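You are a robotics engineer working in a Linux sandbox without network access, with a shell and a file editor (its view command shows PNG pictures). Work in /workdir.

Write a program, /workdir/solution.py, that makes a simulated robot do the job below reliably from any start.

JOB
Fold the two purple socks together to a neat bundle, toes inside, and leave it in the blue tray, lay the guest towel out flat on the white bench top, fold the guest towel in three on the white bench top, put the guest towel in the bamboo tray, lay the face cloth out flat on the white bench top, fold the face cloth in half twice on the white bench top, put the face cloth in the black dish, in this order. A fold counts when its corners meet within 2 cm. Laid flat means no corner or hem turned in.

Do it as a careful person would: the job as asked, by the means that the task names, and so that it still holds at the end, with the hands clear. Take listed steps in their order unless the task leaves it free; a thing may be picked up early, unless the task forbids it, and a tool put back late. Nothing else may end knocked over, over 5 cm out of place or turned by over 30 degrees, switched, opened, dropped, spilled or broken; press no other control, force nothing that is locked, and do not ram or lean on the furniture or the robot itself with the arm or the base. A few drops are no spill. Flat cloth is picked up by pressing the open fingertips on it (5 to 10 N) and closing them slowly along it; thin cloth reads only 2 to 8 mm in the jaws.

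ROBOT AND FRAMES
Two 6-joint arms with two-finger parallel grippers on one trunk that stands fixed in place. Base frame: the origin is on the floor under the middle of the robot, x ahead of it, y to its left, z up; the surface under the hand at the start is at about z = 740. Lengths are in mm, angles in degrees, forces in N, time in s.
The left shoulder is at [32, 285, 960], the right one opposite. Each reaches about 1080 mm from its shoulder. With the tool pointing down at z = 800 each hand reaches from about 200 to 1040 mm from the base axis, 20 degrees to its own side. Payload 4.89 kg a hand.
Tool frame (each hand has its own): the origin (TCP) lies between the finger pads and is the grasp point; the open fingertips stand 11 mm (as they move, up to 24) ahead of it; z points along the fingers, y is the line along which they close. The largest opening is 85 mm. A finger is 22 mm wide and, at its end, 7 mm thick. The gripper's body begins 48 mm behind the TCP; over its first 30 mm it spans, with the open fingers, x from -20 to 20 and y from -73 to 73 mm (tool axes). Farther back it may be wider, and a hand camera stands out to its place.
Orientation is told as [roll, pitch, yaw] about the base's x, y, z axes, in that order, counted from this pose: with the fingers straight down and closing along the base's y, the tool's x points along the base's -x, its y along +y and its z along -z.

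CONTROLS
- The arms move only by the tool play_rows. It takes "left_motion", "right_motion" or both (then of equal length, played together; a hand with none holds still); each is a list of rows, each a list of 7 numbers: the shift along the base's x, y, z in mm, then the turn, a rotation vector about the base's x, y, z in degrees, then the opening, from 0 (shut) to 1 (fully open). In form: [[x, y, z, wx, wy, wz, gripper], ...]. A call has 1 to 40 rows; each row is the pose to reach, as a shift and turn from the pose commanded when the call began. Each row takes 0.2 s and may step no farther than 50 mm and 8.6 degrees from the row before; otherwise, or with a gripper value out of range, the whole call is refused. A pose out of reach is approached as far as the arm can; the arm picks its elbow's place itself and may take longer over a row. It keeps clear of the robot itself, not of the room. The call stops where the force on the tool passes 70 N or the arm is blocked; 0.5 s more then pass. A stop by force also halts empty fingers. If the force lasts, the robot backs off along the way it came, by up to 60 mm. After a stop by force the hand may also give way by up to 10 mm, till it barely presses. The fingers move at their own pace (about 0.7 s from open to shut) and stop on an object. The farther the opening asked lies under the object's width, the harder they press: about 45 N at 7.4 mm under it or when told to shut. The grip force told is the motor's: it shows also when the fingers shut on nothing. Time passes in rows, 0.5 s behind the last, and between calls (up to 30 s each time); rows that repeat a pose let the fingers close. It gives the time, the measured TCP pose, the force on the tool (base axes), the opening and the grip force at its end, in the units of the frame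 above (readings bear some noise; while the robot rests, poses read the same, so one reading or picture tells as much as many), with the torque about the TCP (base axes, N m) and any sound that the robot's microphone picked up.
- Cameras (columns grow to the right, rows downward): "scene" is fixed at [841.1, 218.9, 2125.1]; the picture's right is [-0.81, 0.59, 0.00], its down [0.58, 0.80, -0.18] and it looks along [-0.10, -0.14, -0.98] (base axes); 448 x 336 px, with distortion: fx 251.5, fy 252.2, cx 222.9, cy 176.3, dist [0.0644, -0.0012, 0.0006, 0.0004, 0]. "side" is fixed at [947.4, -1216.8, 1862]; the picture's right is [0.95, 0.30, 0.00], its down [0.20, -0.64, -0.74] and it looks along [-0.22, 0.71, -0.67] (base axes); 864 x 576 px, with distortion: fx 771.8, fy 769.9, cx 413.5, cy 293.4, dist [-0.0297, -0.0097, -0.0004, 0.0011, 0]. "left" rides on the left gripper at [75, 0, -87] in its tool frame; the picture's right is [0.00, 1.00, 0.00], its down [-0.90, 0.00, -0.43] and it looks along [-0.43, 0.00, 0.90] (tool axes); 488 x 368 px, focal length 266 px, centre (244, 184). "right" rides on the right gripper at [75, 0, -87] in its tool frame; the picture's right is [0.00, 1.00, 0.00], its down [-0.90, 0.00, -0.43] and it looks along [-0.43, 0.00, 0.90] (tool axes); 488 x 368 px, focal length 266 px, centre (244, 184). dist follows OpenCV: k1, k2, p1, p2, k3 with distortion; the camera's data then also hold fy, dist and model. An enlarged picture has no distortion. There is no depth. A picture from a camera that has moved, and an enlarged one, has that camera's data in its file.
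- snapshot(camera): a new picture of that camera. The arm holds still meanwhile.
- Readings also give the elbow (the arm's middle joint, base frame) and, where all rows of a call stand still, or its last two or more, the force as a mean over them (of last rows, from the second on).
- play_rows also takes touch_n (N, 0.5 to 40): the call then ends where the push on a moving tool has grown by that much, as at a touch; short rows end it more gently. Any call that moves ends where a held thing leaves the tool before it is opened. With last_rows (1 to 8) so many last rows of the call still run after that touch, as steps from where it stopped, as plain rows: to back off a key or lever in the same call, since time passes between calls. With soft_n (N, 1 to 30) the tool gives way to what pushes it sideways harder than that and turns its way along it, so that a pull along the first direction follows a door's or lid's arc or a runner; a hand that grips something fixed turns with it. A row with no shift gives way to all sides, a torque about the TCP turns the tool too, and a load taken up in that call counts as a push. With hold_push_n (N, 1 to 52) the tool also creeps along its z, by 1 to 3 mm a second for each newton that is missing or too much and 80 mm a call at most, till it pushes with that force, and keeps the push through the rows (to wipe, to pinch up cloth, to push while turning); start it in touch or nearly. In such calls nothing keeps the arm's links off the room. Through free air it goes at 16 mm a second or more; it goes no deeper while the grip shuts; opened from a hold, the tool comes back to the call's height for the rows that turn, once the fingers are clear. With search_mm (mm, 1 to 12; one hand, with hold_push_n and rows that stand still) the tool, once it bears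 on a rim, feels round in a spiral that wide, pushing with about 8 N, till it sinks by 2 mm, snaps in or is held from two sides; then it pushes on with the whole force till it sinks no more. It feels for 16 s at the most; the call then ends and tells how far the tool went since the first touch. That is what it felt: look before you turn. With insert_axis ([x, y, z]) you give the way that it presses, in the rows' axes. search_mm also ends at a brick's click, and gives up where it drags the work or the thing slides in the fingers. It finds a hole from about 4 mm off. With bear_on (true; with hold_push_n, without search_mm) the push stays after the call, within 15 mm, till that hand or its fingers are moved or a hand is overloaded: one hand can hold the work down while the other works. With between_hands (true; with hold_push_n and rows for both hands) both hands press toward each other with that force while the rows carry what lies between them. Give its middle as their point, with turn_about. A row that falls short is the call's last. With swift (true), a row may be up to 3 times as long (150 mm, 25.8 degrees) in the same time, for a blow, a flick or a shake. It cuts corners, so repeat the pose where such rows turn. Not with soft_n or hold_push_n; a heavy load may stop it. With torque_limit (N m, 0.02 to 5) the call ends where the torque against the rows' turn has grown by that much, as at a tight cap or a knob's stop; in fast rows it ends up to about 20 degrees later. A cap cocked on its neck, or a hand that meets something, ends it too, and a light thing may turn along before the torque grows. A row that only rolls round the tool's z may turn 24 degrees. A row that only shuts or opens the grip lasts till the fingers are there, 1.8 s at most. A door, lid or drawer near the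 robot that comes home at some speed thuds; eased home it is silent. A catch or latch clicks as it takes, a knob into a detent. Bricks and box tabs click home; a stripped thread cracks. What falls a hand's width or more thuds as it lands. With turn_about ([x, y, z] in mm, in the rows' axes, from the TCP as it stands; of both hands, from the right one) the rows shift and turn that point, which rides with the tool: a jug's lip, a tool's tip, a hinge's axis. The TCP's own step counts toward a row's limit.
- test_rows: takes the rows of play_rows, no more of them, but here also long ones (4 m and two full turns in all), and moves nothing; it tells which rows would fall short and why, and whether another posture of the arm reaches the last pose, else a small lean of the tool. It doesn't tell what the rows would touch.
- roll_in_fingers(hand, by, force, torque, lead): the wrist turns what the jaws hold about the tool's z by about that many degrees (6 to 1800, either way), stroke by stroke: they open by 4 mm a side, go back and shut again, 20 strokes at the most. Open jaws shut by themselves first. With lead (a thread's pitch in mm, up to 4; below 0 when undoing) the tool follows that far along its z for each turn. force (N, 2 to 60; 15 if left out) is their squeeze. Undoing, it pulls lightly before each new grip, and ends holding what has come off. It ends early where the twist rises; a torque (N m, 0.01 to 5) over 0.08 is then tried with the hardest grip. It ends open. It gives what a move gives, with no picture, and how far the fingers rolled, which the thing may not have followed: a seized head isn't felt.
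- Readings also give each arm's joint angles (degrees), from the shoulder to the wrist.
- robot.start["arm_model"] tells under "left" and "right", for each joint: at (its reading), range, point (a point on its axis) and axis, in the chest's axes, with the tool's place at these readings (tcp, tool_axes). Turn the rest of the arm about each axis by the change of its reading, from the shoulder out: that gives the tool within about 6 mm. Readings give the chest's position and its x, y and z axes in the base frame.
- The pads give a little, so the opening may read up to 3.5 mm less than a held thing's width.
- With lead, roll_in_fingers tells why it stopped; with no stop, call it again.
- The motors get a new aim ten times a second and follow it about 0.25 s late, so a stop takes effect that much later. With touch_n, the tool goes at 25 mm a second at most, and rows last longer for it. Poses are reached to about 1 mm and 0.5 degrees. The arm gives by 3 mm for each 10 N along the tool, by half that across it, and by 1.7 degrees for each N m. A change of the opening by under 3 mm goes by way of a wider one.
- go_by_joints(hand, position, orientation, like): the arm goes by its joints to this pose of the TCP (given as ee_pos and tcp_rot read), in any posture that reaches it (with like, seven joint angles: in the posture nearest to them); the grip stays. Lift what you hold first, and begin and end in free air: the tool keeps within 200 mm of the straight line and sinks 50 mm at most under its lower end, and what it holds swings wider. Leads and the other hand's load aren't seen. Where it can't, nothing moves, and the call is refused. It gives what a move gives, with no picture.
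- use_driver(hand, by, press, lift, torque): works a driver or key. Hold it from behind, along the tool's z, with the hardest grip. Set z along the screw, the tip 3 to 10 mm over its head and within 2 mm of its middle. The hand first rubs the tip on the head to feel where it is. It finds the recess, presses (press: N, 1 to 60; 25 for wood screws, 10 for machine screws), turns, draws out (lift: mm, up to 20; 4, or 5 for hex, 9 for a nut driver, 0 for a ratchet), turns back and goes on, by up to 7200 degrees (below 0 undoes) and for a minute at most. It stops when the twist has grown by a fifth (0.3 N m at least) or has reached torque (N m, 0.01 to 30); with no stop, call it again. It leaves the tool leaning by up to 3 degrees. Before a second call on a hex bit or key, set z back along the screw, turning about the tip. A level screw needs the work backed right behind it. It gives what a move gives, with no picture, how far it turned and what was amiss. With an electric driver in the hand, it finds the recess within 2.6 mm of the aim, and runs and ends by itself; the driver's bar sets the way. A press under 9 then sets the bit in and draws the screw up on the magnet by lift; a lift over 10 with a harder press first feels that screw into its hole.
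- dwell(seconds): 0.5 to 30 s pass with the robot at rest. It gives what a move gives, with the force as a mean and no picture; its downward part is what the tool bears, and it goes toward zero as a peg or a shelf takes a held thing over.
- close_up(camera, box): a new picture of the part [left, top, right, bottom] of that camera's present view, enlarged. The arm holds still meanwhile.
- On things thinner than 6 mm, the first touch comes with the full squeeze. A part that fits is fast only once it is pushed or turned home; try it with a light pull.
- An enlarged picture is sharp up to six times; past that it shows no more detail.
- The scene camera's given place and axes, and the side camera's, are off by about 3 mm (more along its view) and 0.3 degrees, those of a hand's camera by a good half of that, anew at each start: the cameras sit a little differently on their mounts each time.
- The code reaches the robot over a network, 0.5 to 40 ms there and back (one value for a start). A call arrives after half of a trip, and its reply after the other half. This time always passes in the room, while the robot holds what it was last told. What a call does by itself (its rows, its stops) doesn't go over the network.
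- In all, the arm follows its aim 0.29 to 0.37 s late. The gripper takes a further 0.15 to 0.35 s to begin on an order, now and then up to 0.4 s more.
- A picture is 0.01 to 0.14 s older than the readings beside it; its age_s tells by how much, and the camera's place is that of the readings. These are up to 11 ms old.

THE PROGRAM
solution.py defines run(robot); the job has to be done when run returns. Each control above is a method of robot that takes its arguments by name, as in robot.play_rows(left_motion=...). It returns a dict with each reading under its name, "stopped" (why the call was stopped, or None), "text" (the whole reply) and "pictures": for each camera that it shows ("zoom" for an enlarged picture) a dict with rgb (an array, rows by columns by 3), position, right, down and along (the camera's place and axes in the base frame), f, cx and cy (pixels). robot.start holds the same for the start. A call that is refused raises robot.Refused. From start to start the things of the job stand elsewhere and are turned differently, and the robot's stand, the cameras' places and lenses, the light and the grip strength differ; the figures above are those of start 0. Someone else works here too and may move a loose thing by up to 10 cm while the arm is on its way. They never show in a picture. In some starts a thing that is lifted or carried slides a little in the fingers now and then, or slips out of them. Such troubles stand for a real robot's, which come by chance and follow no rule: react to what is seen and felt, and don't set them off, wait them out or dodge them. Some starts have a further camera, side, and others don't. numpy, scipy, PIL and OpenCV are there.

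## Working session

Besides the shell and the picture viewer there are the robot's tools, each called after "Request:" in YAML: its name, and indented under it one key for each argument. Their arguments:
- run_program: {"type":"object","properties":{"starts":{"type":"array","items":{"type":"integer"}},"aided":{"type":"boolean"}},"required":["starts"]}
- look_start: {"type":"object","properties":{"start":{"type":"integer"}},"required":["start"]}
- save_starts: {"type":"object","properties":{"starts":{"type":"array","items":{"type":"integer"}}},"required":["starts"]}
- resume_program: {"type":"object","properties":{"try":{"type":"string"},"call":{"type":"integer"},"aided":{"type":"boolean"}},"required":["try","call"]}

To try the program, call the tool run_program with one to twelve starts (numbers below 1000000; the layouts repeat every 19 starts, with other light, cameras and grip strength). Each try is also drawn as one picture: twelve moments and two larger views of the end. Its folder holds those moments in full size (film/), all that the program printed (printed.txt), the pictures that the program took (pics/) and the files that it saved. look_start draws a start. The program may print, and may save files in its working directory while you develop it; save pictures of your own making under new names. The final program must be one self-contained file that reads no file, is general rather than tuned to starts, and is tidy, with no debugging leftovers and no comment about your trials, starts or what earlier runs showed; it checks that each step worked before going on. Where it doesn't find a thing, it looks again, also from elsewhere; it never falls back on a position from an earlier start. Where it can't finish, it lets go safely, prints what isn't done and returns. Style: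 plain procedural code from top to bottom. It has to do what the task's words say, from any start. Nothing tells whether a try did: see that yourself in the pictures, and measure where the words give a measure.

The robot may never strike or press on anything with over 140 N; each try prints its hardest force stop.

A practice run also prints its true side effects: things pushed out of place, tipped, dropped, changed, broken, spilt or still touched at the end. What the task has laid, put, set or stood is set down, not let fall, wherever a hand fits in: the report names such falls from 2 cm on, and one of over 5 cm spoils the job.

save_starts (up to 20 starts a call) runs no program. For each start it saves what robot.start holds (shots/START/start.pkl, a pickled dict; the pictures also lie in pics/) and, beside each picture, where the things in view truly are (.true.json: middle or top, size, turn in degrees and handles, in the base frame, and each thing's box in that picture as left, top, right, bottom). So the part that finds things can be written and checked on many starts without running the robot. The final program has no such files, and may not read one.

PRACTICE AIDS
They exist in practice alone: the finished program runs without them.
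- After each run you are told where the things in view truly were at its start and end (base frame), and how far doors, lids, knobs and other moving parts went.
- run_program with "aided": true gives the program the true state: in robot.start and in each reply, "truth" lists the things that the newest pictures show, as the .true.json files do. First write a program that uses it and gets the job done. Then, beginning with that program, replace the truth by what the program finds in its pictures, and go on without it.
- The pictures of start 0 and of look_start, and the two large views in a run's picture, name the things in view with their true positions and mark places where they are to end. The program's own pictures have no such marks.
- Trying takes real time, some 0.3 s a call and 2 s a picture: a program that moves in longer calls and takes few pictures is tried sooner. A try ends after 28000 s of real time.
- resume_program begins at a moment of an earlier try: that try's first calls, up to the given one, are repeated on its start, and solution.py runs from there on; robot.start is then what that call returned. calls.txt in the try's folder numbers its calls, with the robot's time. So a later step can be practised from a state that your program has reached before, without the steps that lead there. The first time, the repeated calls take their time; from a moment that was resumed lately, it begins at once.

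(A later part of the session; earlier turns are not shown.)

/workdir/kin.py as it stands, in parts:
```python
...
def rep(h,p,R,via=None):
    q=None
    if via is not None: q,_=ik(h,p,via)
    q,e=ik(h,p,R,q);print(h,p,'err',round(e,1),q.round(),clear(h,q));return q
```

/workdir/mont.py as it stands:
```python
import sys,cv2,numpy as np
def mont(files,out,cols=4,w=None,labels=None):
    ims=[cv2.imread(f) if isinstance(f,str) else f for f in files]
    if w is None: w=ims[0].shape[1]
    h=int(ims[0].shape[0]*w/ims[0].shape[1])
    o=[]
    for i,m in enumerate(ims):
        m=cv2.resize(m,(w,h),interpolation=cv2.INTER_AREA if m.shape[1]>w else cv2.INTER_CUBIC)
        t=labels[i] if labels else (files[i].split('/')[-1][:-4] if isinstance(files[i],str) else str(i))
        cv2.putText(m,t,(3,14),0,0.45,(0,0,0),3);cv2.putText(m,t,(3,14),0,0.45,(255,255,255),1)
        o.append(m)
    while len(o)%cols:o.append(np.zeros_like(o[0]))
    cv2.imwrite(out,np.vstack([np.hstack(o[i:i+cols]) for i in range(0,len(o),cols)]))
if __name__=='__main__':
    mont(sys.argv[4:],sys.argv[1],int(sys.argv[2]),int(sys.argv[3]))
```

View /workdir/v/a.png

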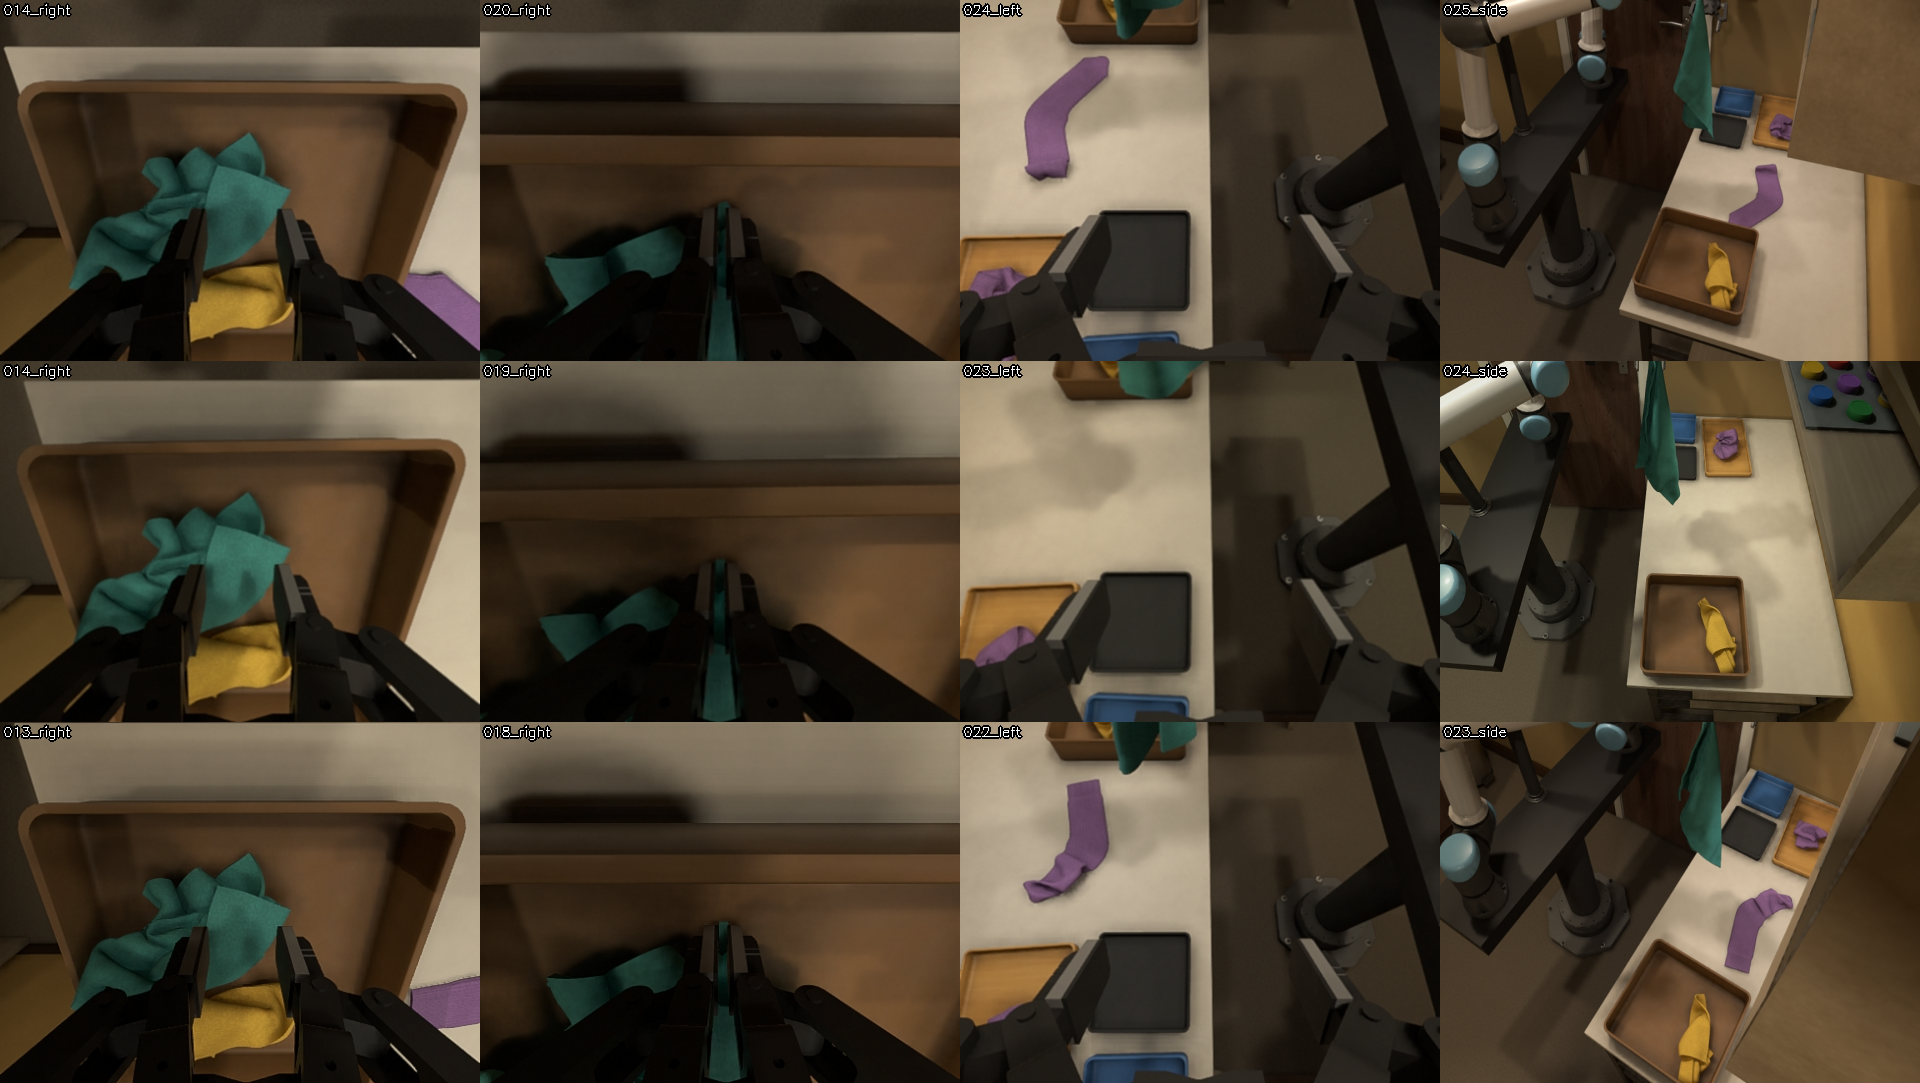

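```bash
cd /workdir; cat > src/core.py <<'E'
import time  #D
import cv2
import numpy as np
from scipy.spatial.transform import Rotation

HANDS = ('left', 'right')
SIDE = {'left': 1, 'right': -1}
OTHER = {'left': 'right', 'right': 'left'}
DOWN = np.diag([-1.0, 1.0, -1.0])
MAP_X, MAP_Y, MAP_SHAPE = 450, -650, (800, 1350)
HUES = {'sock': (275, 335), 'towel': (125, 195), 'cloth': (39, 58)}
S = {}


# ---------------------------------------------------------------- geometry

def vec(*a):
    return np.hstack(a).astype(float)


def unit(v):
    v = np.asarray(v, float)
    return v / max(np.linalg.norm(v), 1e-9)


def norm(v):
    return float(np.linalg.norm(v))


def heading(v):
    return float(np.degrees(np.arctan2(v[1], v[0])))


def toward(angle):
    return np.array([np.cos(np.radians(angle)), np.sin(np.radians(angle))])


def wrap(angle, period=360):
    return (angle + period / 2) % period - period / 2


def perp(v):
    return np.array([-v[1], v[0]])


# ---------------------------------------------------------------- arms
# A pose is [x, y, z, yaw, lean x, lean y, opening in mm]. The lean is the way
# the fingers point off the vertical, in degrees.

def axes(pose):
    lean = Rotation.from_rotvec([pose[5], -pose[4], 0], degrees=True)
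    return (lean * Rotation.from_euler('z', pose[3], degrees=True)).as_matrix() @ DOWN


def keep(reply):
    S['reply'] = reply
    if reply.get('truth'): S['truth'] = reply['truth']  #D
    return reply


def here(hand):
    reply = S['reply']
    turn = Rotation.from_euler('xyz', reply[hand + '_tcp_rot'], degrees=True)
    z = turn.apply([0, 0, -1])
    lean = unit(z[:2]) * np.degrees(np.arccos(np.clip(-z[2], -1, 1)))
    yaw = heading((Rotation.from_rotvec([-lean[1], lean[0], 0], degrees=True) * turn).apply([1, 0, 0]))
    joints = reply[hand + '_joint angles']
    near = SIDE[hand] * (joints[6] - joints[0])
    return vec(reply[hand + '_ee_pos'], near + wrap(yaw - near), lean, S['opening'][hand])


def arm_plane(hand, pose):
    """Heading of the arm's plane, and how far the arm is stretched, at a pose."""
    z = axes(pose)[:, 2]
    wrist = pose[:3] - 242 * z - S['shoulder'][hand]
    angle = heading(wrist) + SIDE[hand] * np.degrees(np.arcsin(134 / max(norm(wrist[:2]), 140)))
    across = vec(perp(toward(angle)), 0)
    wrist = wrist - across * (wrist @ across) - 100 * unit(np.cross(z, across))
    return angle, norm(wrist)


def in_reach(hand, pose, stretch=795):
    """The pose, leaning outward as much as the arm needs to get there."""
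    pose = np.array(pose, float)
    outward = unit(pose[:2] - S['shoulder'][hand][:2])
    for _ in range(80):
        if arm_plane(hand, pose)[1] <= stretch:
            break
        pose[4:6] += outward
    return pose


def pose_of(hand, xy=None, z=None, yaw=None, lean=None, opening=None, base=None):
    pose = here(hand) if base is None else np.array(base, float)
    for where, value in ((slice(0, 2), xy), (2, z), (3, yaw), (slice(4, 6), lean), (6, opening)):
        if value is not None:
            pose[where] = value
    return pose


def play(ways, step=48, **options):
    """Move through waypoints; ways maps each hand to an equally long list of poses."""
    base = {h: here(h) for h in ways}
    last, rows = dict(base), []
    for i in range(len(next(iter(ways.values())))):
        goal = {h: np.array(ways[h][i], float) for h in ways}
        stride = step[i] if isinstance(step, (list, tuple)) else step
        turn = 23 if options.get('swift') else 8
        count = max(int(np.ceil(max(norm(goal[h][:3] - last[h][:3]) / stride,
                                    norm(goal[h][3:6] - last[h][3:6]) / turn, 1))) for h in ways)
        for k in range(1, count + 1):
            rows.append({h: last[h] + (goal[h] - last[h]) * k / count for h in ways})
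        last = goal
    while rows:
        motion, part = {h + '_motion': [] for h in ways}, []
        for row in rows[:40]:
            turns = {h: Rotation.from_matrix(axes(row[h]) @ axes(base[h]).T).as_rotvec(degrees=True) for h in ways}
            if part and max(map(norm, turns.values())) > 150:
                break
            part.append(row)
            for h in ways:
                opening = np.clip(row[h][6] / 85, 0, 1)
                motion[h + '_motion'].append(vec(row[h][:3] - base[h][:3], turns[h], opening).tolist())
        reply = keep(S['robot'].play_rows(**motion, **options))
        base, rows = part[-1], rows[len(part):]
        for h in ways:
            S['opening'][h] = base[h][6]
        if reply['stopped']:
            if not options.get('touch_n') or 'as much as' not in reply['stopped']: log('   STOP', reply['stopped'])  #D
            return False
    return True


def move(hand, step=48, **change):
    return play({hand: [in_reach(hand, pose_of(hand, **change))]}, step)


def force(hand):
    reply = S['reply']
    return np.array(reply.get(hand + '_mean force', reply[hand + '_wrist_force']), float)


def width(hand):
    return S['reply'][hand + '_width']


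def tip_length(opening):
    return 24 - 57 * (1 - np.sqrt(1 - (opening / 114 - 0.087) ** 2))


def tip_offset(pose):
    """From the TCP to the middle between the fingertips, at the height of their lowest edge."""
    frame = axes(pose)
    offset = frame[:, 2] * tip_length(pose[6])
    offset[2] -= 9 * abs(frame[2, 0]) + (pose[6] / 2 + 5) * abs(frame[2, 1])
    return offset


def tip_pose(xy, z, yaw, lean, opening):
    pose = vec(xy, z, yaw, lean, opening)
    pose[:3] -= tip_offset(pose)
    return pose


def tip_of(hand):
    pose = here(hand)
    return pose[:3] + tip_offset(pose)


# ---------------------------------------------------------------- pictures

def shot(camera):
    reply = S['robot'].snapshot(camera=camera)
    if reply.get('truth'): S['truth'] = reply['truth']  #D
    return reply['pictures'][camera]


def zoom(camera, box):
    reply = S['robot'].close_up(camera=camera, box=[int(b) for b in box])
    if reply.get('truth'): S['truth'] = reply['truth']  #D
    return reply['pictures']['zoom']


def project(picture, points):
    d = np.asarray(points, float) - picture['position']
    depth = np.maximum(d @ picture['along'], 1e-3)
    x, y = np.clip(d @ picture['right'] / depth, -3, 3), np.clip(d @ picture['down'] / depth, -3, 3)
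    if 'dist' in picture:
        k1, k2, p1, p2, k3 = picture['dist']
        r2 = np.minimum(x * x + y * y, 2)
        k = 1 + r2 * (k1 + r2 * (k2 + r2 * k3))
        x, y = x * k + 2 * p1 * x * y + p2 * (r2 + 2 * x * x), y * k + p1 * (r2 + 2 * y * y) + 2 * p2 * x * y
    return np.stack([picture['cx'] + picture['f'] * x, picture['cy'] + picture.get('fy', picture['f']) * y], -1) - 0.5


def ray(picture, u, v):
    x, y = (u + 0.5 - picture['cx']) / picture['f'], (v + 0.5 - picture['cy']) / picture.get('fy', picture['f'])
    return picture['along'] + np.multiply.outer(x, picture['right']) + np.multiply.outer(y, picture['down'])


def top_view(picture, z, image=None):
    """The picture as a map of the plane at height z: one pixel a mm, rows along x, columns along y."""
    x, y = np.mgrid[:MAP_SHAPE[0], :MAP_SHAPE[1]]
    uv = project(picture, np.stack([x + MAP_X, y + MAP_Y, np.full(x.shape, z)], -1)).astype(np.float32)
    return cv2.remap(picture['rgb'] if image is None else image, uv[..., 0], uv[..., 1], cv2.INTER_LINEAR)


def points_of(mask):
    return np.argwhere(mask) + [MAP_X, MAP_Y]


def colour_mask(rgb, kind):
    hsv = cv2.cvtColor(cv2.GaussianBlur(rgb, (0, 0), 0.7).astype(np.float32), cv2.COLOR_RGB2HSV)
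    low, high = HUES[kind]
    least = {'sock': 0.2, 'towel': 0.3, 'cloth': 0.55}[kind]
    return (hsv[..., 0] > low) & (hsv[..., 0] < high) & (hsv[..., 1] > least) & (hsv[..., 2] > 14)


def largest(mask):
    count, labels, stats, _ = cv2.connectedComponentsWithStats(mask.astype(np.uint8))
    if count < 2:
        return np.zeros(mask.shape, bool)
    return labels == 1 + np.argmax(stats[1:, cv2.CC_STAT_AREA])


def begin(robot):
    S['robot'] = robot
    keep(robot.start)
    S['t0'] = time.time()  #D
    S['opening'] = {h: 0.0 if robot.start[h + '_grasp_force'] > 10 else robot.start[h + '_width'] for h in HANDS}
    S['shoulder'] = {h: vec(60, 420 * SIDE[h], 960) for h in HANDS}
    S['top'] = 740.0
E
cat > src/dev.py <<'E'

IDS = __IDS__
def start_id():
    p = S['robot'].start['left_ee_pos']
    return IDS.get(f'{p[0]:.0f},{p[1]:.0f}', -1)

def log(*a):
    def f(x):
        if isinstance(x, np.ndarray): return str(np.round(x, 1).tolist())
        if isinstance(x, (float, np.floating)): return f'{x:.1f}'
        if isinstance(x, (list, tuple)): return '[' + ', '.join(map(f, x)) + ']'
        if isinstance(x, dict): return '{' + ', '.join(f'{k}: {f(v)}' for k, v in x.items()) + '}'
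        return str(x)
    with open('log.txt', 'a') as o:
        o.write(f"{S['reply']['time_s']:.0f}s/{time.time() - S['t0']:.0f}: " + ' '.join(map(f, a)) + '\n')

def true(name):
    t = S.get('truth', [])
    return [x for x in t if x['name'] == name]

def keep_picture(tag, picture):
    import pickle
    S['n'] = S.get('n', 0) + 1
    name = f"k{S['n']:03d}_{tag}"
    cv2.imwrite(name + '.png', picture['rgb'][..., ::-1])
    import json
    json.dump({'cam': {k: np.asarray(v).tolist() for k, v in picture.items() if k != 'rgb'}, 'truth': S.get('truth'), 't': S['reply']['time_s'],
               'hands': {h: here(h).tolist() for h in HANDS}}, open(name + '.json', 'w'))
    return picture

def overview(tag, cam='side', lo=(560, -260, 740), hi=(1120, 260, 800)):
    if cam not in S:
        S[cam] = S['robot'].start.get('pictures', {}).get(cam) or shot(cam)
    c = S[cam]
    uv = project(c, [[x, y, z] for x in (lo[0], hi[0]) for y in (lo[1], hi[1]) for z in (lo[2], hi[2])])
    H, W = c['rgb'].shape[:2]
    return keep_picture(tag, zoom(cam, [*np.maximum(uv.min(0), 0), *np.minimum(uv.max(0), [W, H])]))

def near_view(tag, p, r=70, cam='side'):
    return overview(tag, cam, (p[0] - r, p[1] - r, 740), (p[0] + r, p[1] + r, 740 + r))
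E
cat > build.py <<'E'
import sys,pickle
ids={}
for s in range(19):
    p=pickle.load(open(f'/workdir/shots/{s}/start.pkl','rb'))['left_ee_pos'];ids[f'{p[0]:.0f},{p[1]:.0f}']=s
t=''.join(open(f'/workdir/src/{n}.py').read() for n in sys.argv[1:]).replace('__IDS__',repr(ids))
compile(t,'s','exec');open('/workdir/solution.py','w').write(t)
E
cat > src/e1.py <<'E'

def pinch(goals, opening=36, z=742):
    """goals: hand -> (xy, yaw, lean)"""
    poses = {}
    for h, (xy, yaw, lean) in goals.items():
        lean = in_reach(h, tip_pose(xy, z + 40, yaw, lean, opening))[4:6]
        poses[h] = tip_pose(xy, z, yaw, lean, opening)
    up = lambda p, d: p + vec(0, 0, d, 0, 0, 0, 0)
    play({h: [up(p, 50), up(p, 8)] for h, p in poses.items()})
    for h, p in poses.items():
        play({h: [up(p, -10)]}, step=6, touch_n=3)
        log('touch', h, tip_of(h), force(h))
    ways = {}
    for h in poses:
        p = here(h); t = tip_of(h); t[2] -= 1.5 - 0.3 * (force(h)[2] - 2)
        ways[h] = [tip_pose(t[:2], t[2], p[3], p[4:6], w) + vec(0, 0, 0.01 * i, 0, 0, 0, 0) for i, w in enumerate([opening, opening * .75, opening * .5, opening * .25, 0, 0, 0])]
    play(ways)
    for h in poses: log('pinch', h, tip_of(h), force(h), width(h), S['reply'][h + '_grasp_force'])

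def clear_socks():
    for s in sorted(true('purple sock'), key=lambda s: s['centre'][0]):
        c = np.array(s['corners']); ends = c[np.argsort(-c[:, 1])[:2]].mean(0); m = np.array(s['centre'])
        p = (ends + unit(m - ends) * 50)[:2]
        pinch({'left': (p, 0, (0, 0))})
        play({'left': [in_reach('left', q) for q in (vec(p, 900, 0, 0, 0, 0), vec(716, 400, 1150, 0, 0, 25, 0), vec(716, 520, 1130, 0, 0, 25, 0), vec(716, 520, 830, 0, 0, 25, 0), vec(716, 520, 830, 0, 0, 25, 50), vec(750, 300, 900, 0, 0, 0, 50))]})

def corners(name):
    return np.array(true(name)[0]['corners'], float)

def run(robot):
    begin(robot)
    name, kind = [('guest towel', 'towel'), ('face cloth', 'cloth')][start_id() % 2]
    c0 = np.array(true(name)[0]['centre'][:2], float) + [[0, 0], [0, 30], [0, -20]][start_id() % 3]
    clear_socks()
    play({'right': [in_reach('right', vec(c0, 900, 0, 0, 0, 36))], 'left': [vec(700, 330, 1000, -90, 0, -40, 85)]})
    play({'right': [in_reach('right', vec(c0, 810, 0, 0, 0, 36))]})
    play({'right': [in_reach('right', vec(c0, 760, 0, 0, 0, 36))]}, step=10, touch_n=5)
    log('basket touch', tip_of('right'))
    p = here('right'); p[6] = 0
    play({'right': [p, p]}); log('w', width('right'))
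    play({'right': [in_reach('right', q) for q in (vec(c0, 1100, 0, 0, 0, 0), vec(740, -200, 1290, 0, 20, 25, 0), vec(740, 60, 1290, 0, 25, 35, 0))]})
    keep(robot.dwell(seconds=1))
    keep_picture('hang', shot('left')); overview('hang', 'side', hi=(900, 260, 1300))
    C = corners(name); log('hang', C)
    length = here('right')[2] - C[:, 2].min()
    play({'left': [vec(720, 330, 1000, 0, 0, 0, 85)]})
    z = 740 + length
    play({'right': [in_reach('right', q) for q in (vec(740, 130, z + 15, 0, 20, 35, 0), vec(740, 40, z - 50, 0, 20, 35, 0), vec(740, -130, z - 150, 0, 10, 35, 0))]}, step=30)
    play({'left': [vec(680, 130, 930, 0, 0, -10, 85)]})
    keep_picture('tipA', shot('left')); overview('tipA')
    C = corners(name); log('tip', C)
    low = C[C[:, 2] < 775]; A = low[np.argmax(low[:, 1])][:2]
    pinch({'left': (A + [0, -17], 0, (0, 0))})
    keep_picture('pinchA', shot('left'))
    span = length - 30
    play({'left': [vec(A, 900, 0, 0, 0, 0), vec(740, span / 2, 1100, 0, 0, -20, 0)], 'right': [here('right'), vec(740, -span / 2, 1100, 0, 0, 20, 0)]}, step=35)
    keep(robot.dwell(seconds=0.5))
    overview('span', 'side', hi=(900, 260, 1100)); C = corners(name); log('span', span, C)
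    drop = 1100 - C[:, 2].min()
    w = lambda x, z: {'left': in_reach('left', vec(x, span / 2, z, 0, 0, -20, 0)), 'right': in_reach('right', vec(x, -span / 2, z, 0, 0, 20, 0))}
    W = [w(900, 760 + drop), w(800, 700 + drop), w(600, 840)]
    play({h: [x[h] for x in W] for h in HANDS}, step=30)
    overview('laid'); overview('laid', 'scene'); C = corners(name); log('laid', C)
    A = tip_of('left')
    move('right', opening=50)
    play({'right': [vec(620, -span / 2, 950, 0, 0, 0, 85), vec(660, -60, 1050, 0, 0, 0, 85)]})
    keep_picture('tipB', shot('right')); C = corners(name); log('tipB', C)
    d = np.linalg.norm(C - A, axis=1); i = np.argmin(d); j = min([(i + 1) % 4, (i + 3) % 4], key=lambda k: abs(d[k] - 285)); log(d, i, j)
    B = C[j, :2]
    pinch({'right': (B + [-17, 0], 90, (0, 0))})
    keep_picture('pinchB', shot('right'))
    play({'right': [in_reach('right', vec(B, 900, 90, 0, 0, 0)), vec(650, -110, 1260, 0, 30, 0, 0)], 'left': [here('left'), vec(650, 110, 1260, 0, 30, 0, 0)]}, step=35)
    play({'left': [vec(650, 190, 1260, 0, 30, 0, 0)]}, step=10, touch_n=3)
    log('stretch', tip_of('left') - tip_of('right'), force('left'), force('right'))
    overview('hold', 'side', hi=(900, 260, 1300)); log('hold', corners(name))
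E
python3 build.py core dev e1
```

```text
(no output)
```

Request:
run_program:
  starts: [2,3,4,7,12,17]
  aided: true

```text
start 2: the program ran to its end; ended at 84 s after 41 calls; force stops 0; side effects: guest towel is still touched; picture: runs/004_start2/film.png
truly, at the start (base frame, mm): sock tray top [708.0, 523.0, 745.0], turned -92.0 degrees; purple sock middle [928.0, -9.0, 742.0]; purple sock middle [718.0, 14.0, 742.0]; guest towel middle [757.0, -446.0, 777.0]; white bench top top [938.0, 33.0, 740.0], turned -90.0 degrees; bath tray top [935.0, 418.0, 745.0], turned -87.0 degrees; face cloth middle [873.0, -430.0, 767.0]; cloth dish top [708.0, 313.0, 745.0], turned -90.0 degrees; brown laundry basket middle [790.0, -389.0, 772.0], turned -89.0 degrees; black dish middle [708.0, 313.0, 751.0], turned -90.0 degrees
truly, at the end (base frame, mm): sock tray top [708.0, 523.0, 745.0], turned -92.0 degrees; purple sock middle [723.0, 528.0, 784.0]; purple sock middle [731.0, 539.0, 758.0]; guest towel middle [653.0, 190.0, 989.0]; white bench top top [938.0, 33.0, 740.0], turned -90.0 degrees; bath tray top [935.0, 418.0, 745.0], turned -87.0 degrees; face cloth middle [873.0, -430.0, 767.0]; cloth dish top [708.0, 313.0, 745.0], turned -90.0 degrees

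start 3: the program ran to its end; ended at 103 s after 41 calls; force stops 0; side effects: face cloth is still touched; picture: runs/004_start3/film.png
truly, at the start (base frame, mm): sock tray top [698.0, 516.0, 745.0], turned -89.0 degrees; purple sock middle [717.0, -13.0, 742.0]; purple sock middle [878.0, -21.0, 743.0]; guest towel middle [808.0, -447.0, 777.0]; white bench top top [938.0, 33.0, 740.0], turned -90.0 degrees; bath tray top [937.0, 427.0, 745.0], turned -87.0 degrees; face cloth middle [925.0, -433.0, 767.0]; cloth dish top [708.0, 313.0, 745.0], turned -90.0 degrees; black dish middle [708.0, 313.0, 751.0], turned -90.0 degrees; brown laundry basket middle [842.0, -391.0, 772.0], turned -90.0 degrees
truly, at the end (base frame, mm): sock tray top [698.0, 516.0, 745.0], turned -89.0 degrees; purple sock middle [730.0, 512.0, 759.0]; purple sock middle [690.0, 533.0, 780.0]; guest towel middle [808.0, -447.0, 777.0]; white bench top top [938.0, 33.0, 740.0], turned -90.0 degrees; bath tray top [937.0, 427.0, 745.0], turned -87.0 degrees; face cloth middle [673.0, 193.0, 1057.0]; cloth dish top [708.0, 313.0, 745.0], turned -90.0 degrees

start 4: the program ran to its end; ended at 92 s after 41 calls; force stops 0; side effects: guest towel is still touched; picture: runs/004_start4/film.png
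truly, at the start (base frame, mm): sock tray top [698.0, 517.0, 745.0], turned -84.0 degrees; purple sock middle [927.0, -27.0, 742.0]; purple sock middle [669.0, 11.0, 742.0]; guest towel middle [751.0, -444.0, 777.0]; white bench top top [938.0, 33.0, 740.0], turned -90.0 degrees; bath tray top [940.0, 401.0, 745.0], turned -88.0 degrees; face cloth middle [867.0, -424.0, 767.0]; cloth dish top [708.0, 313.0, 745.0], turned -90.0 degrees; black dish middle [708.0, 313.0, 751.0], turned -90.0 degrees; brown laundry basket middle [782.0, -386.0, 772.0], turned -87.0 degrees
truly, at the end (base frame, mm): sock tray top [698.0, 517.0, 745.0], turned -84.0 degrees; purple sock middle [732.0, 527.0, 783.0]; purple sock middle [698.0, 536.0, 761.0]; guest towel middle [661.0, 189.0, 991.0]; white bench top top [938.0, 33.0, 740.0], turned -90.0 degrees; bath tray top [940.0, 401.0, 745.0], turned -88.0 degrees; face cloth middle [867.0, -424.0, 767.0]; cloth dish top [708.0, 313.0, 745.0], turned -90.0 degrees

start 7: the program ran to its end; ended at 88 s after 41 calls; force stops 0; side effects: face cloth is still touched; picture: runs/004_start7/film.png
truly, at the start (base frame, mm): sock tray top [694.0, 521.0, 745.0], turned -85.0 degrees; purple sock middle [880.0, 8.0, 742.0]; purple sock middle [717.0, 1.0, 743.0]; guest towel middle [854.0, -418.0, 777.0]; white bench top top [938.0, 33.0, 740.0], turned -90.0 degrees; bath tray top [950.0, 431.0, 745.0], turned -97.0 degrees; face cloth middle [972.0, -418.0, 767.0]; cloth dish top [708.0, 313.0, 745.0], turned -90.0 degrees; black dish middle [708.0, 313.0, 751.0], turned -90.0 degrees
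truly, at the end (base frame, mm): sock tray top [694.0, 521.0, 745.0], turned -85.0 degrees; purple sock middle [735.0, 528.0, 776.0]; purple sock middle [703.0, 540.0, 758.0]; guest towel middle [856.0, -418.0, 776.0]; white bench top top [938.0, 33.0, 740.0], turned -90.0 degrees; bath tray top [950.0, 431.0, 745.0], turned -97.0 degrees; face cloth middle [673.0, 196.0, 1062.0]; cloth dish top [708.0, 313.0, 745.0], turned -90.0 degrees

start 12: the program ran to its end; ended at 90 s after 41 calls; force stops 0; side effects: guest towel is still touched; picture: runs/004_start12/film.png
truly, at the start (base frame, mm): sock tray top [709.0, 521.0, 745.0], turned -88.0 degrees; purple sock middle [718.0, -9.0, 742.0]; purple sock middle [878.0, -24.0, 743.0]; guest towel middle [772.0, -436.0, 777.0]; white bench top top [938.0, 33.0, 740.0], turned -90.0 degrees; bath tray top [939.0, 398.0, 745.0], turned -87.0 degrees; face cloth middle [888.0, -416.0, 767.0]; cloth dish top [708.0, 313.0, 745.0], turned -90.0 degrees; black dish middle [708.0, 313.0, 751.0], turned -90.0 degrees; brown laundry basket middle [803.0, -378.0, 772.0], turned -87.0 degrees
truly, at the end (base frame, mm): sock tray top [709.0, 521.0, 745.0], turned -88.0 degrees; purple sock middle [711.0, 537.0, 759.0]; purple sock middle [718.0, 522.0, 784.0]; guest towel middle [645.0, 190.0, 1000.0]; white bench top top [938.0, 33.0, 740.0], turned -90.0 degrees; bath tray top [939.0, 398.0, 745.0], turned -87.0 degrees; face cloth middle [888.0, -416.0, 767.0]; cloth dish top [708.0, 313.0, 745.0], turned -90.0 degrees

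start 17: the program ran to its end; ended at 114 s after 41 calls; force stops 1, the hardest at 74 N; side effects: face cloth is still touched; picture: runs/004_start17/film.png
truly, at the start (base frame, mm): sock tray top [708.0, 508.0, 745.0], turned -90.0 degrees; purple sock middle [880.0, -2.0, 742.0]; purple sock middle [717.0, 21.0, 743.0]; guest towel middle [773.0, -430.0, 777.0]; white bench top top [938.0, 33.0, 740.0], turned -90.0 degrees; bath tray top [945.0, 425.0, 745.0], turned -88.0 degrees; face cloth middle [889.0, -412.0, 767.0]; cloth dish top [710.0, 314.0, 745.0], turned -90.0 degrees; black dish middle [710.0, 314.0, 751.0], turned -90.0 degrees; brown laundry basket middle [805.0, -372.0, 772.0], turned -88.0 degrees
truly, at the end (base frame, mm): sock tray top [708.0, 508.0, 745.0], turned -90.0 degrees; purple sock middle [701.0, 530.0, 778.0]; purple sock middle [729.0, 530.0, 759.0]; guest towel middle [773.0, -430.0, 777.0]; white bench top top [938.0, 33.0, 740.0], turned -90.0 degrees; bath tray top [945.0, 425.0, 745.0], turned -88.0 degrees; face cloth middle [671.0, 195.0, 1063.0]; cloth dish top [710.0, 314.0, 745.0], turned -90.0 degrees
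```

```bash
cd /workdir; ls runs/004_start2; cat runs/004_start2/log.txt; tail -n 8 runs/004_start{3,4,7}/log.txt
```

```text
calls.txt
film
film.png
k001_hang.json
k001_hang.png
k002_hang.json
k002_hang.png
k003_tipA.json
k003_tipA.png
k004_tipA.json
k004_tipA.png
k005_pinchA.json
k005_pinchA.png
k006_span.json
k006_span.png
k007_laid.json
k007_laid.png
k008_laid.json
k008_laid.png
k009_tipB.json
k009_tipB.png
k010_pinchB.json
k010_pinchB.png
k011_hold.json
k011_hold.png
log.txt
pics
printed.txt
solution.py
3s/13: touch left [677.6, 137.0, 742.9] [-1.2, 0.1, 2.4]
6s/40: pinch left [676.9, 137.0, 742.9] [0.0, 0.2, 2.3] 3.5 23.1
17s/91: touch left [880.7, 109.7, 743.0] [0.6, 0.2, 1.6]
20s/113: pinch left [880.3, 109.7, 742.7] [0.6, -1.1, 4.4] 3.4 22.5
33s/175: basket touch [757.1, -466.4, 778.9]
35s/191: w 8.0
41s/229: hang [[712.0, 31.0, 1011.0], [850.0, 26.0, 1224.0], [774.0, 149.0, 1154.0], [753.0, 140.0, 1164.0]]
51s/272: tip [[744.0, -144.0, 780.0], [840.0, -151.0, 782.0], [805.0, 106.0, 743.0], [656.0, 101.0, 755.0]]
54s/284: touch left [805.5, 90.0, 744.2] [0.2, 0.7, 2.4]
57s/299: pinch left [804.6, 89.1, 743.9] [-0.4, 0.4, 2.8] 4.5 20.1
60s/324: span 247.1 [[750.0, -132.0, 1008.0], [816.0, -149.0, 989.0], [744.0, 119.0, 1084.0], [682.0, 100.0, 920.0]]
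65s/355: laid [[584.0, -108.0, 810.0], [676.0, -159.0, 770.0], [665.0, 126.0, 753.0], [566.0, 123.0, 811.0]]
68s/371: tipB [[594.0, -130.0, 770.0], [668.0, -171.0, 746.0], [666.0, 126.0, 753.0], [567.0, 124.0, 811.0]]
68s/371: [249.3, 302.2, 92.0, 34.7] 3 0
73s/389: touch right [578.4, -130.7, 750.5] [-0.7, -0.3, 3.5]
76s/403: pinch right [577.8, -131.0, 749.5] [0.2, 0.2, 1.6] 0.3 18.7
84s/436: stretch [-0.4, 300.0, 1.3] [1.4, 0.2, 0.3] [-0.1, 0.3, 0.6]
84s/438: hold [[679.0, 122.0, 770.0], [720.0, 141.0, 799.0], [659.0, 284.0, 863.0], [586.0, 248.0, 973.0]]
==> runs/004_start3/log.txt <==
78s/413: span 142.7 [[781.0, -81.0, 1067.0], [770.0, 64.0, 1056.0], [729.0, 65.0, 1076.0], [675.0, -77.0, 998.0]]
83s/440: laid [[627.0, -131.0, 750.0], [671.0, 9.0, 753.0], [590.0, 63.0, 818.0], [566.0, -112.0, 775.0]]
87s/455: tipB [[629.0, -131.0, 750.0], [675.0, -13.0, 744.0], [628.0, 66.0, 811.0], [492.0, -23.0, 731.0]]
87s/455: [206.6, 128.0, 27.6, 162.5] 2 3
91s/472: touch right [476.8, -23.6, 731.9] [0.3, -0.3, 0.5]
94s/482: pinch right [475.5, -22.5, 729.9] [0.3, 0.2, 0.5] 0.0 28.8
102s/516: stretch [-2.1, 300.3, -2.7] [0.5, 0.6, 0.1] [-0.4, 0.4, 0.5]
102s/518: hold [[659.0, 129.0, 901.0], [701.0, 149.0, 945.0], [699.0, 245.0, 1006.0], [619.0, 220.0, 991.0]]

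==> runs/004_start4/log.txt <==
68s/326: span 314.3 [[686.0, -171.0, 1052.0], [789.0, -125.0, 997.0], [779.0, 150.0, 1047.0], [649.0, 161.0, 1032.0]]
73s/350: laid [[563.0, -168.0, 782.0], [763.0, -158.0, 743.0], [666.0, 115.0, 786.0], [534.0, 150.0, 751.0]]
76s/363: tipB [[560.0, -153.0, 733.0], [769.0, -156.0, 743.0], [685.0, 100.0, 778.0], [535.0, 150.0, 750.0]]
76s/363: [314.7, 354.8, 104.1, 94.0] 3 0
81s/381: touch right [544.5, -153.7, 734.7] [-0.6, 0.1, 0.5]
84s/389: pinch right [544.4, -153.5, 732.8] [-0.0, -0.0, 0.2] 0.0 29.8
92s/423: stretch [-3.0, 300.9, 0.2] [-0.2, 1.0, 0.4] [-0.1, 0.3, 0.0]
92s/425: hold [[666.0, 104.0, 864.0], [738.0, 196.0, 821.0], [665.0, 241.0, 999.0], [578.0, 149.0, 955.0]]

==> runs/004_start7/log.txt <==
63s/308: span 139.5 [[772.0, -78.0, 1046.0], [810.0, 14.0, 979.0], [713.0, 63.0, 1072.0], [680.0, -111.0, 980.0]]
68s/331: laid [[619.0, -123.0, 743.0], [688.0, 14.0, 753.0], [582.0, 67.0, 803.0], [577.0, -126.0, 756.0]]
72s/343: tipB [[620.0, -123.0, 744.0], [693.0, 3.0, 746.0], [583.0, 67.0, 803.0], [538.0, -85.0, 757.0]]
72s/343: [197.8, 129.9, 26.3, 169.3] 2 3
76s/361: touch right [522.9, -86.1, 733.0] [-0.5, -0.2, 0.3]
80s/373: pinch right [522.6, -84.8, 731.4] [0.1, -0.3, 0.1] 0.0 25.0
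88s/406: stretch [0.2, 302.2, -0.2] [-0.1, 0.0, -0.1] [-0.5, 0.6, -0.7]
88s/408: hold [[698.0, 155.0, 970.0], [731.0, 205.0, 944.0], [657.0, 246.0, 1001.0], [600.0, 201.0, 1030.0]]
```

```bash
cd /workdir; grep -B2 -A1 STOP runs/004_start*/log.txt | cut -c1-330; python3 - <<'E'
from mont import *
import glob
fs=[]
for s in (2,12,3,7):
    P=sorted(glob.glob(f'runs/004_start{s}/k*.png'))
    fs+=[P[0],P[2],P[5],P[8],P[10]]
mont(fs,'v/a.png',5,400)
E
```

```text
runs/004_start17/log.txt-56s/278: w 7.8
runs/004_start17/log.txt-62s/317: hang [[800.0, -8.0, 1192.0], [837.0, 35.0, 1204.0], [749.0, 126.0, 1198.0], [709.0, 76.0, 1253.0]]
runs/004_start17/log.txt:73s/366:    STOP stopped in row 25 (right hand): the force on the tool passed its limit at 74 N (the readings are from after the stop); the commanded pose is now the measured one
runs/004_start17/log.txt-74s/378: tip [[719.0, -38.0, 750.0], [853.0, 3.0, 743.0], [788.0, 131.0, 743.0], [704.0, 69.0, 759.0]]
```

View /workdir/v/a.png

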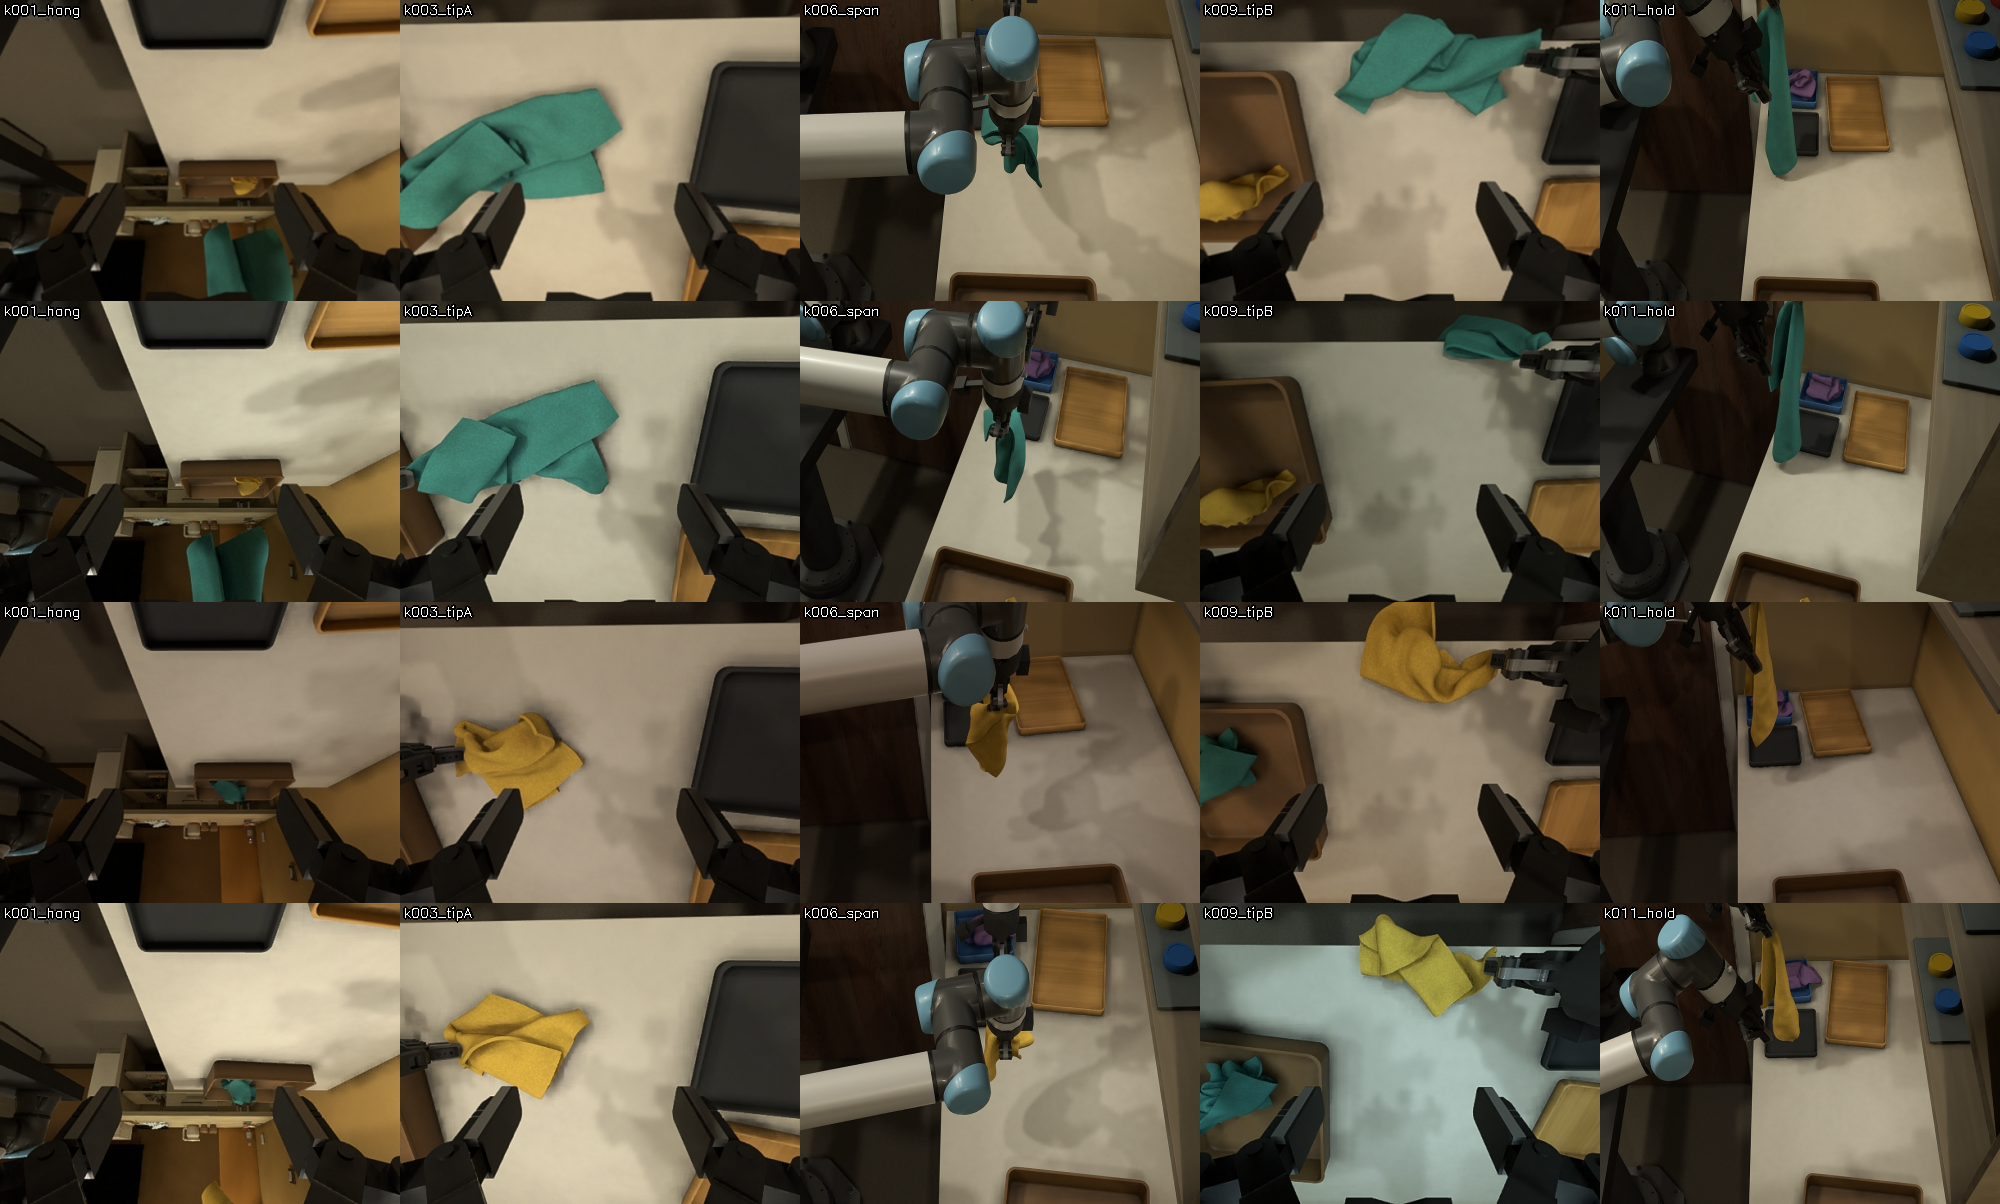

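```bash
cd /workdir; cat > tools.py <<'E'
import json,glob,pickle,cv2,numpy as np
from mont import mont
def load(f):
    f=f[:-4] if f.endswith('.png') else f
    j=json.load(open(f+'.json'));c=j.get('cam',j)
    c={k:(np.array(v) if isinstance(v,list) else v) for k,v in c.items()}
    c['rgb']=np.ascontiguousarray(cv2.imread(f+'.png')[...,::-1]);c['meta']=j
    return c
def start(s): return pickle.load(open(f'/workdir/shots/{s}/start.pkl','rb'))
def truth(s):
    o={}
    for f in glob.glob(f'/workdir/shots/{s}/pics/*.true.json'):
        for t in json.load(open(f))['things']: o[(t['name'],str(t.get('centre')))]=t
    return list(o.values())
E
python3 - <<'E'
from tools import *
exec(open('src/core.py').read())
st={}
for s in range(19):
    d=start(s);T={t['name']:t for t in truth(s)}
    for cam in ('left','right','scene'):
        c=d['pictures'][cam];rgb=c['rgb'].astype(np.float32)
        g=np.array([[x,y,740] for x in range(620,1000,10) for y in range(-180,180,10)])
        uv=project(c,g).round().astype(int);ok=(uv>=0).all(1)&(uv[:,0]<rgb.shape[1])&(uv[:,1]<rgb.shape[0])
        px=rgb[uv[ok,1],uv[ok,0]];v=px.min(1);w=np.median(px[v>np.percentile(v,80)],0)
        st.setdefault('white',[]).append(w)
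        hsv=cv2.cvtColor(cv2.blur(rgb,(3,3))/w,cv2.COLOR_RGB2HSV)
        P={'towel':T['guest towel']['centre'],'cloth':T['face cloth']['centre'],'bamboo':np.array(T['bath tray']['top'])+[-30,-60,0],'blue':T['sock tray']['top'],'dish':T['cloth dish']['top'],'wall':[900,650,900],'basket':np.array(T['guest towel']['centre'])+[0,150,-30]}
        for k,p in P.items():
            u,v=project(c,p).round().astype(int)
            if 3<u<rgb.shape[1]-3 and 3<v<(rgb.shape[0]-3 if cam=='scene' else 215): st.setdefault(k,[]).append(hsv[v,u])
np.set_printoptions(precision=2,suppress=True)
for k,v in st.items(): print(k,len(v),*np.percentile(v,[0,10,50,90,100],axis=0).T)
from kin import rep,orient
rep('left',[700,330,1000],axes(vec(0,0,0,-90,0,-40,0)));rep('left',[700,250,1000],axes(vec(0,0,0,-90,0,-35,0)));rep('left',[640,280,1000],axes(vec(0,0,0,-70,12,-33,0)))
E
```

```text
white 57 [149.  170.8 196.  222.4 255. ] [140.  157.  183.  205.4 249. ] [120.  136.6 158.  177.8 222. ]
blue 32 [214.98 215.26 216.02 216.96 218.32] [0.54 0.58 0.64 0.66 0.68] [0.52 0.53 0.57 0.64 0.67]
dish 34 [161.63 177.35 206.18 217.21 359.56] [0.01 0.02 0.05 0.09 0.11] [0.17 0.19 0.21 0.24 0.25]
towel 25 [174.81 176.48 179.02 183.17 184.84] [0.43 0.49 0.51 0.57 0.61] [0.28 0.38 0.48 0.56 0.61]
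basket 28 [25.16 27.62 28.73 29.64 31.25] [0.36 0.38 0.41 0.46 0.46] [0.46 0.51 0.55 0.58 0.63]
cloth 19 [40.22 42.42 43.91 44.89 44.96] [0.64 0.64 0.66 0.68 0.68] [0.63 0.72 0.79 0.86 0.89]
bamboo 19 [29.78 32.23 33.7  34.45 34.67] [0.5  0.51 0.53 0.57 0.58] [0.66 0.67 0.69 0.73 0.78]
wall 14 [32.52 35.87 37.53 38.1  38.66] [0.41 0.42 0.43 0.45 0.47] [0.47 0.48 0.52 0.53 0.56]
left [700, 330, 1000] err 0.0 [ -18.   23.   88.   97.   52. -113.] [(4, 'w1', 'wall'), (49, 'fa75', 'wall')]
left [700, 250, 1000] err 0.0 [  -9.   22.   89.  105.   56. -101.] [(82, 'w1', 'wall'), (115, 'fa75', 'wall')]
left [640, 280, 1000] err 0.0 [-14.  10. 109. 123.  55. -82.] [(70, 'w1', 'wall'), (107, 'fa75', 'wall')]
```

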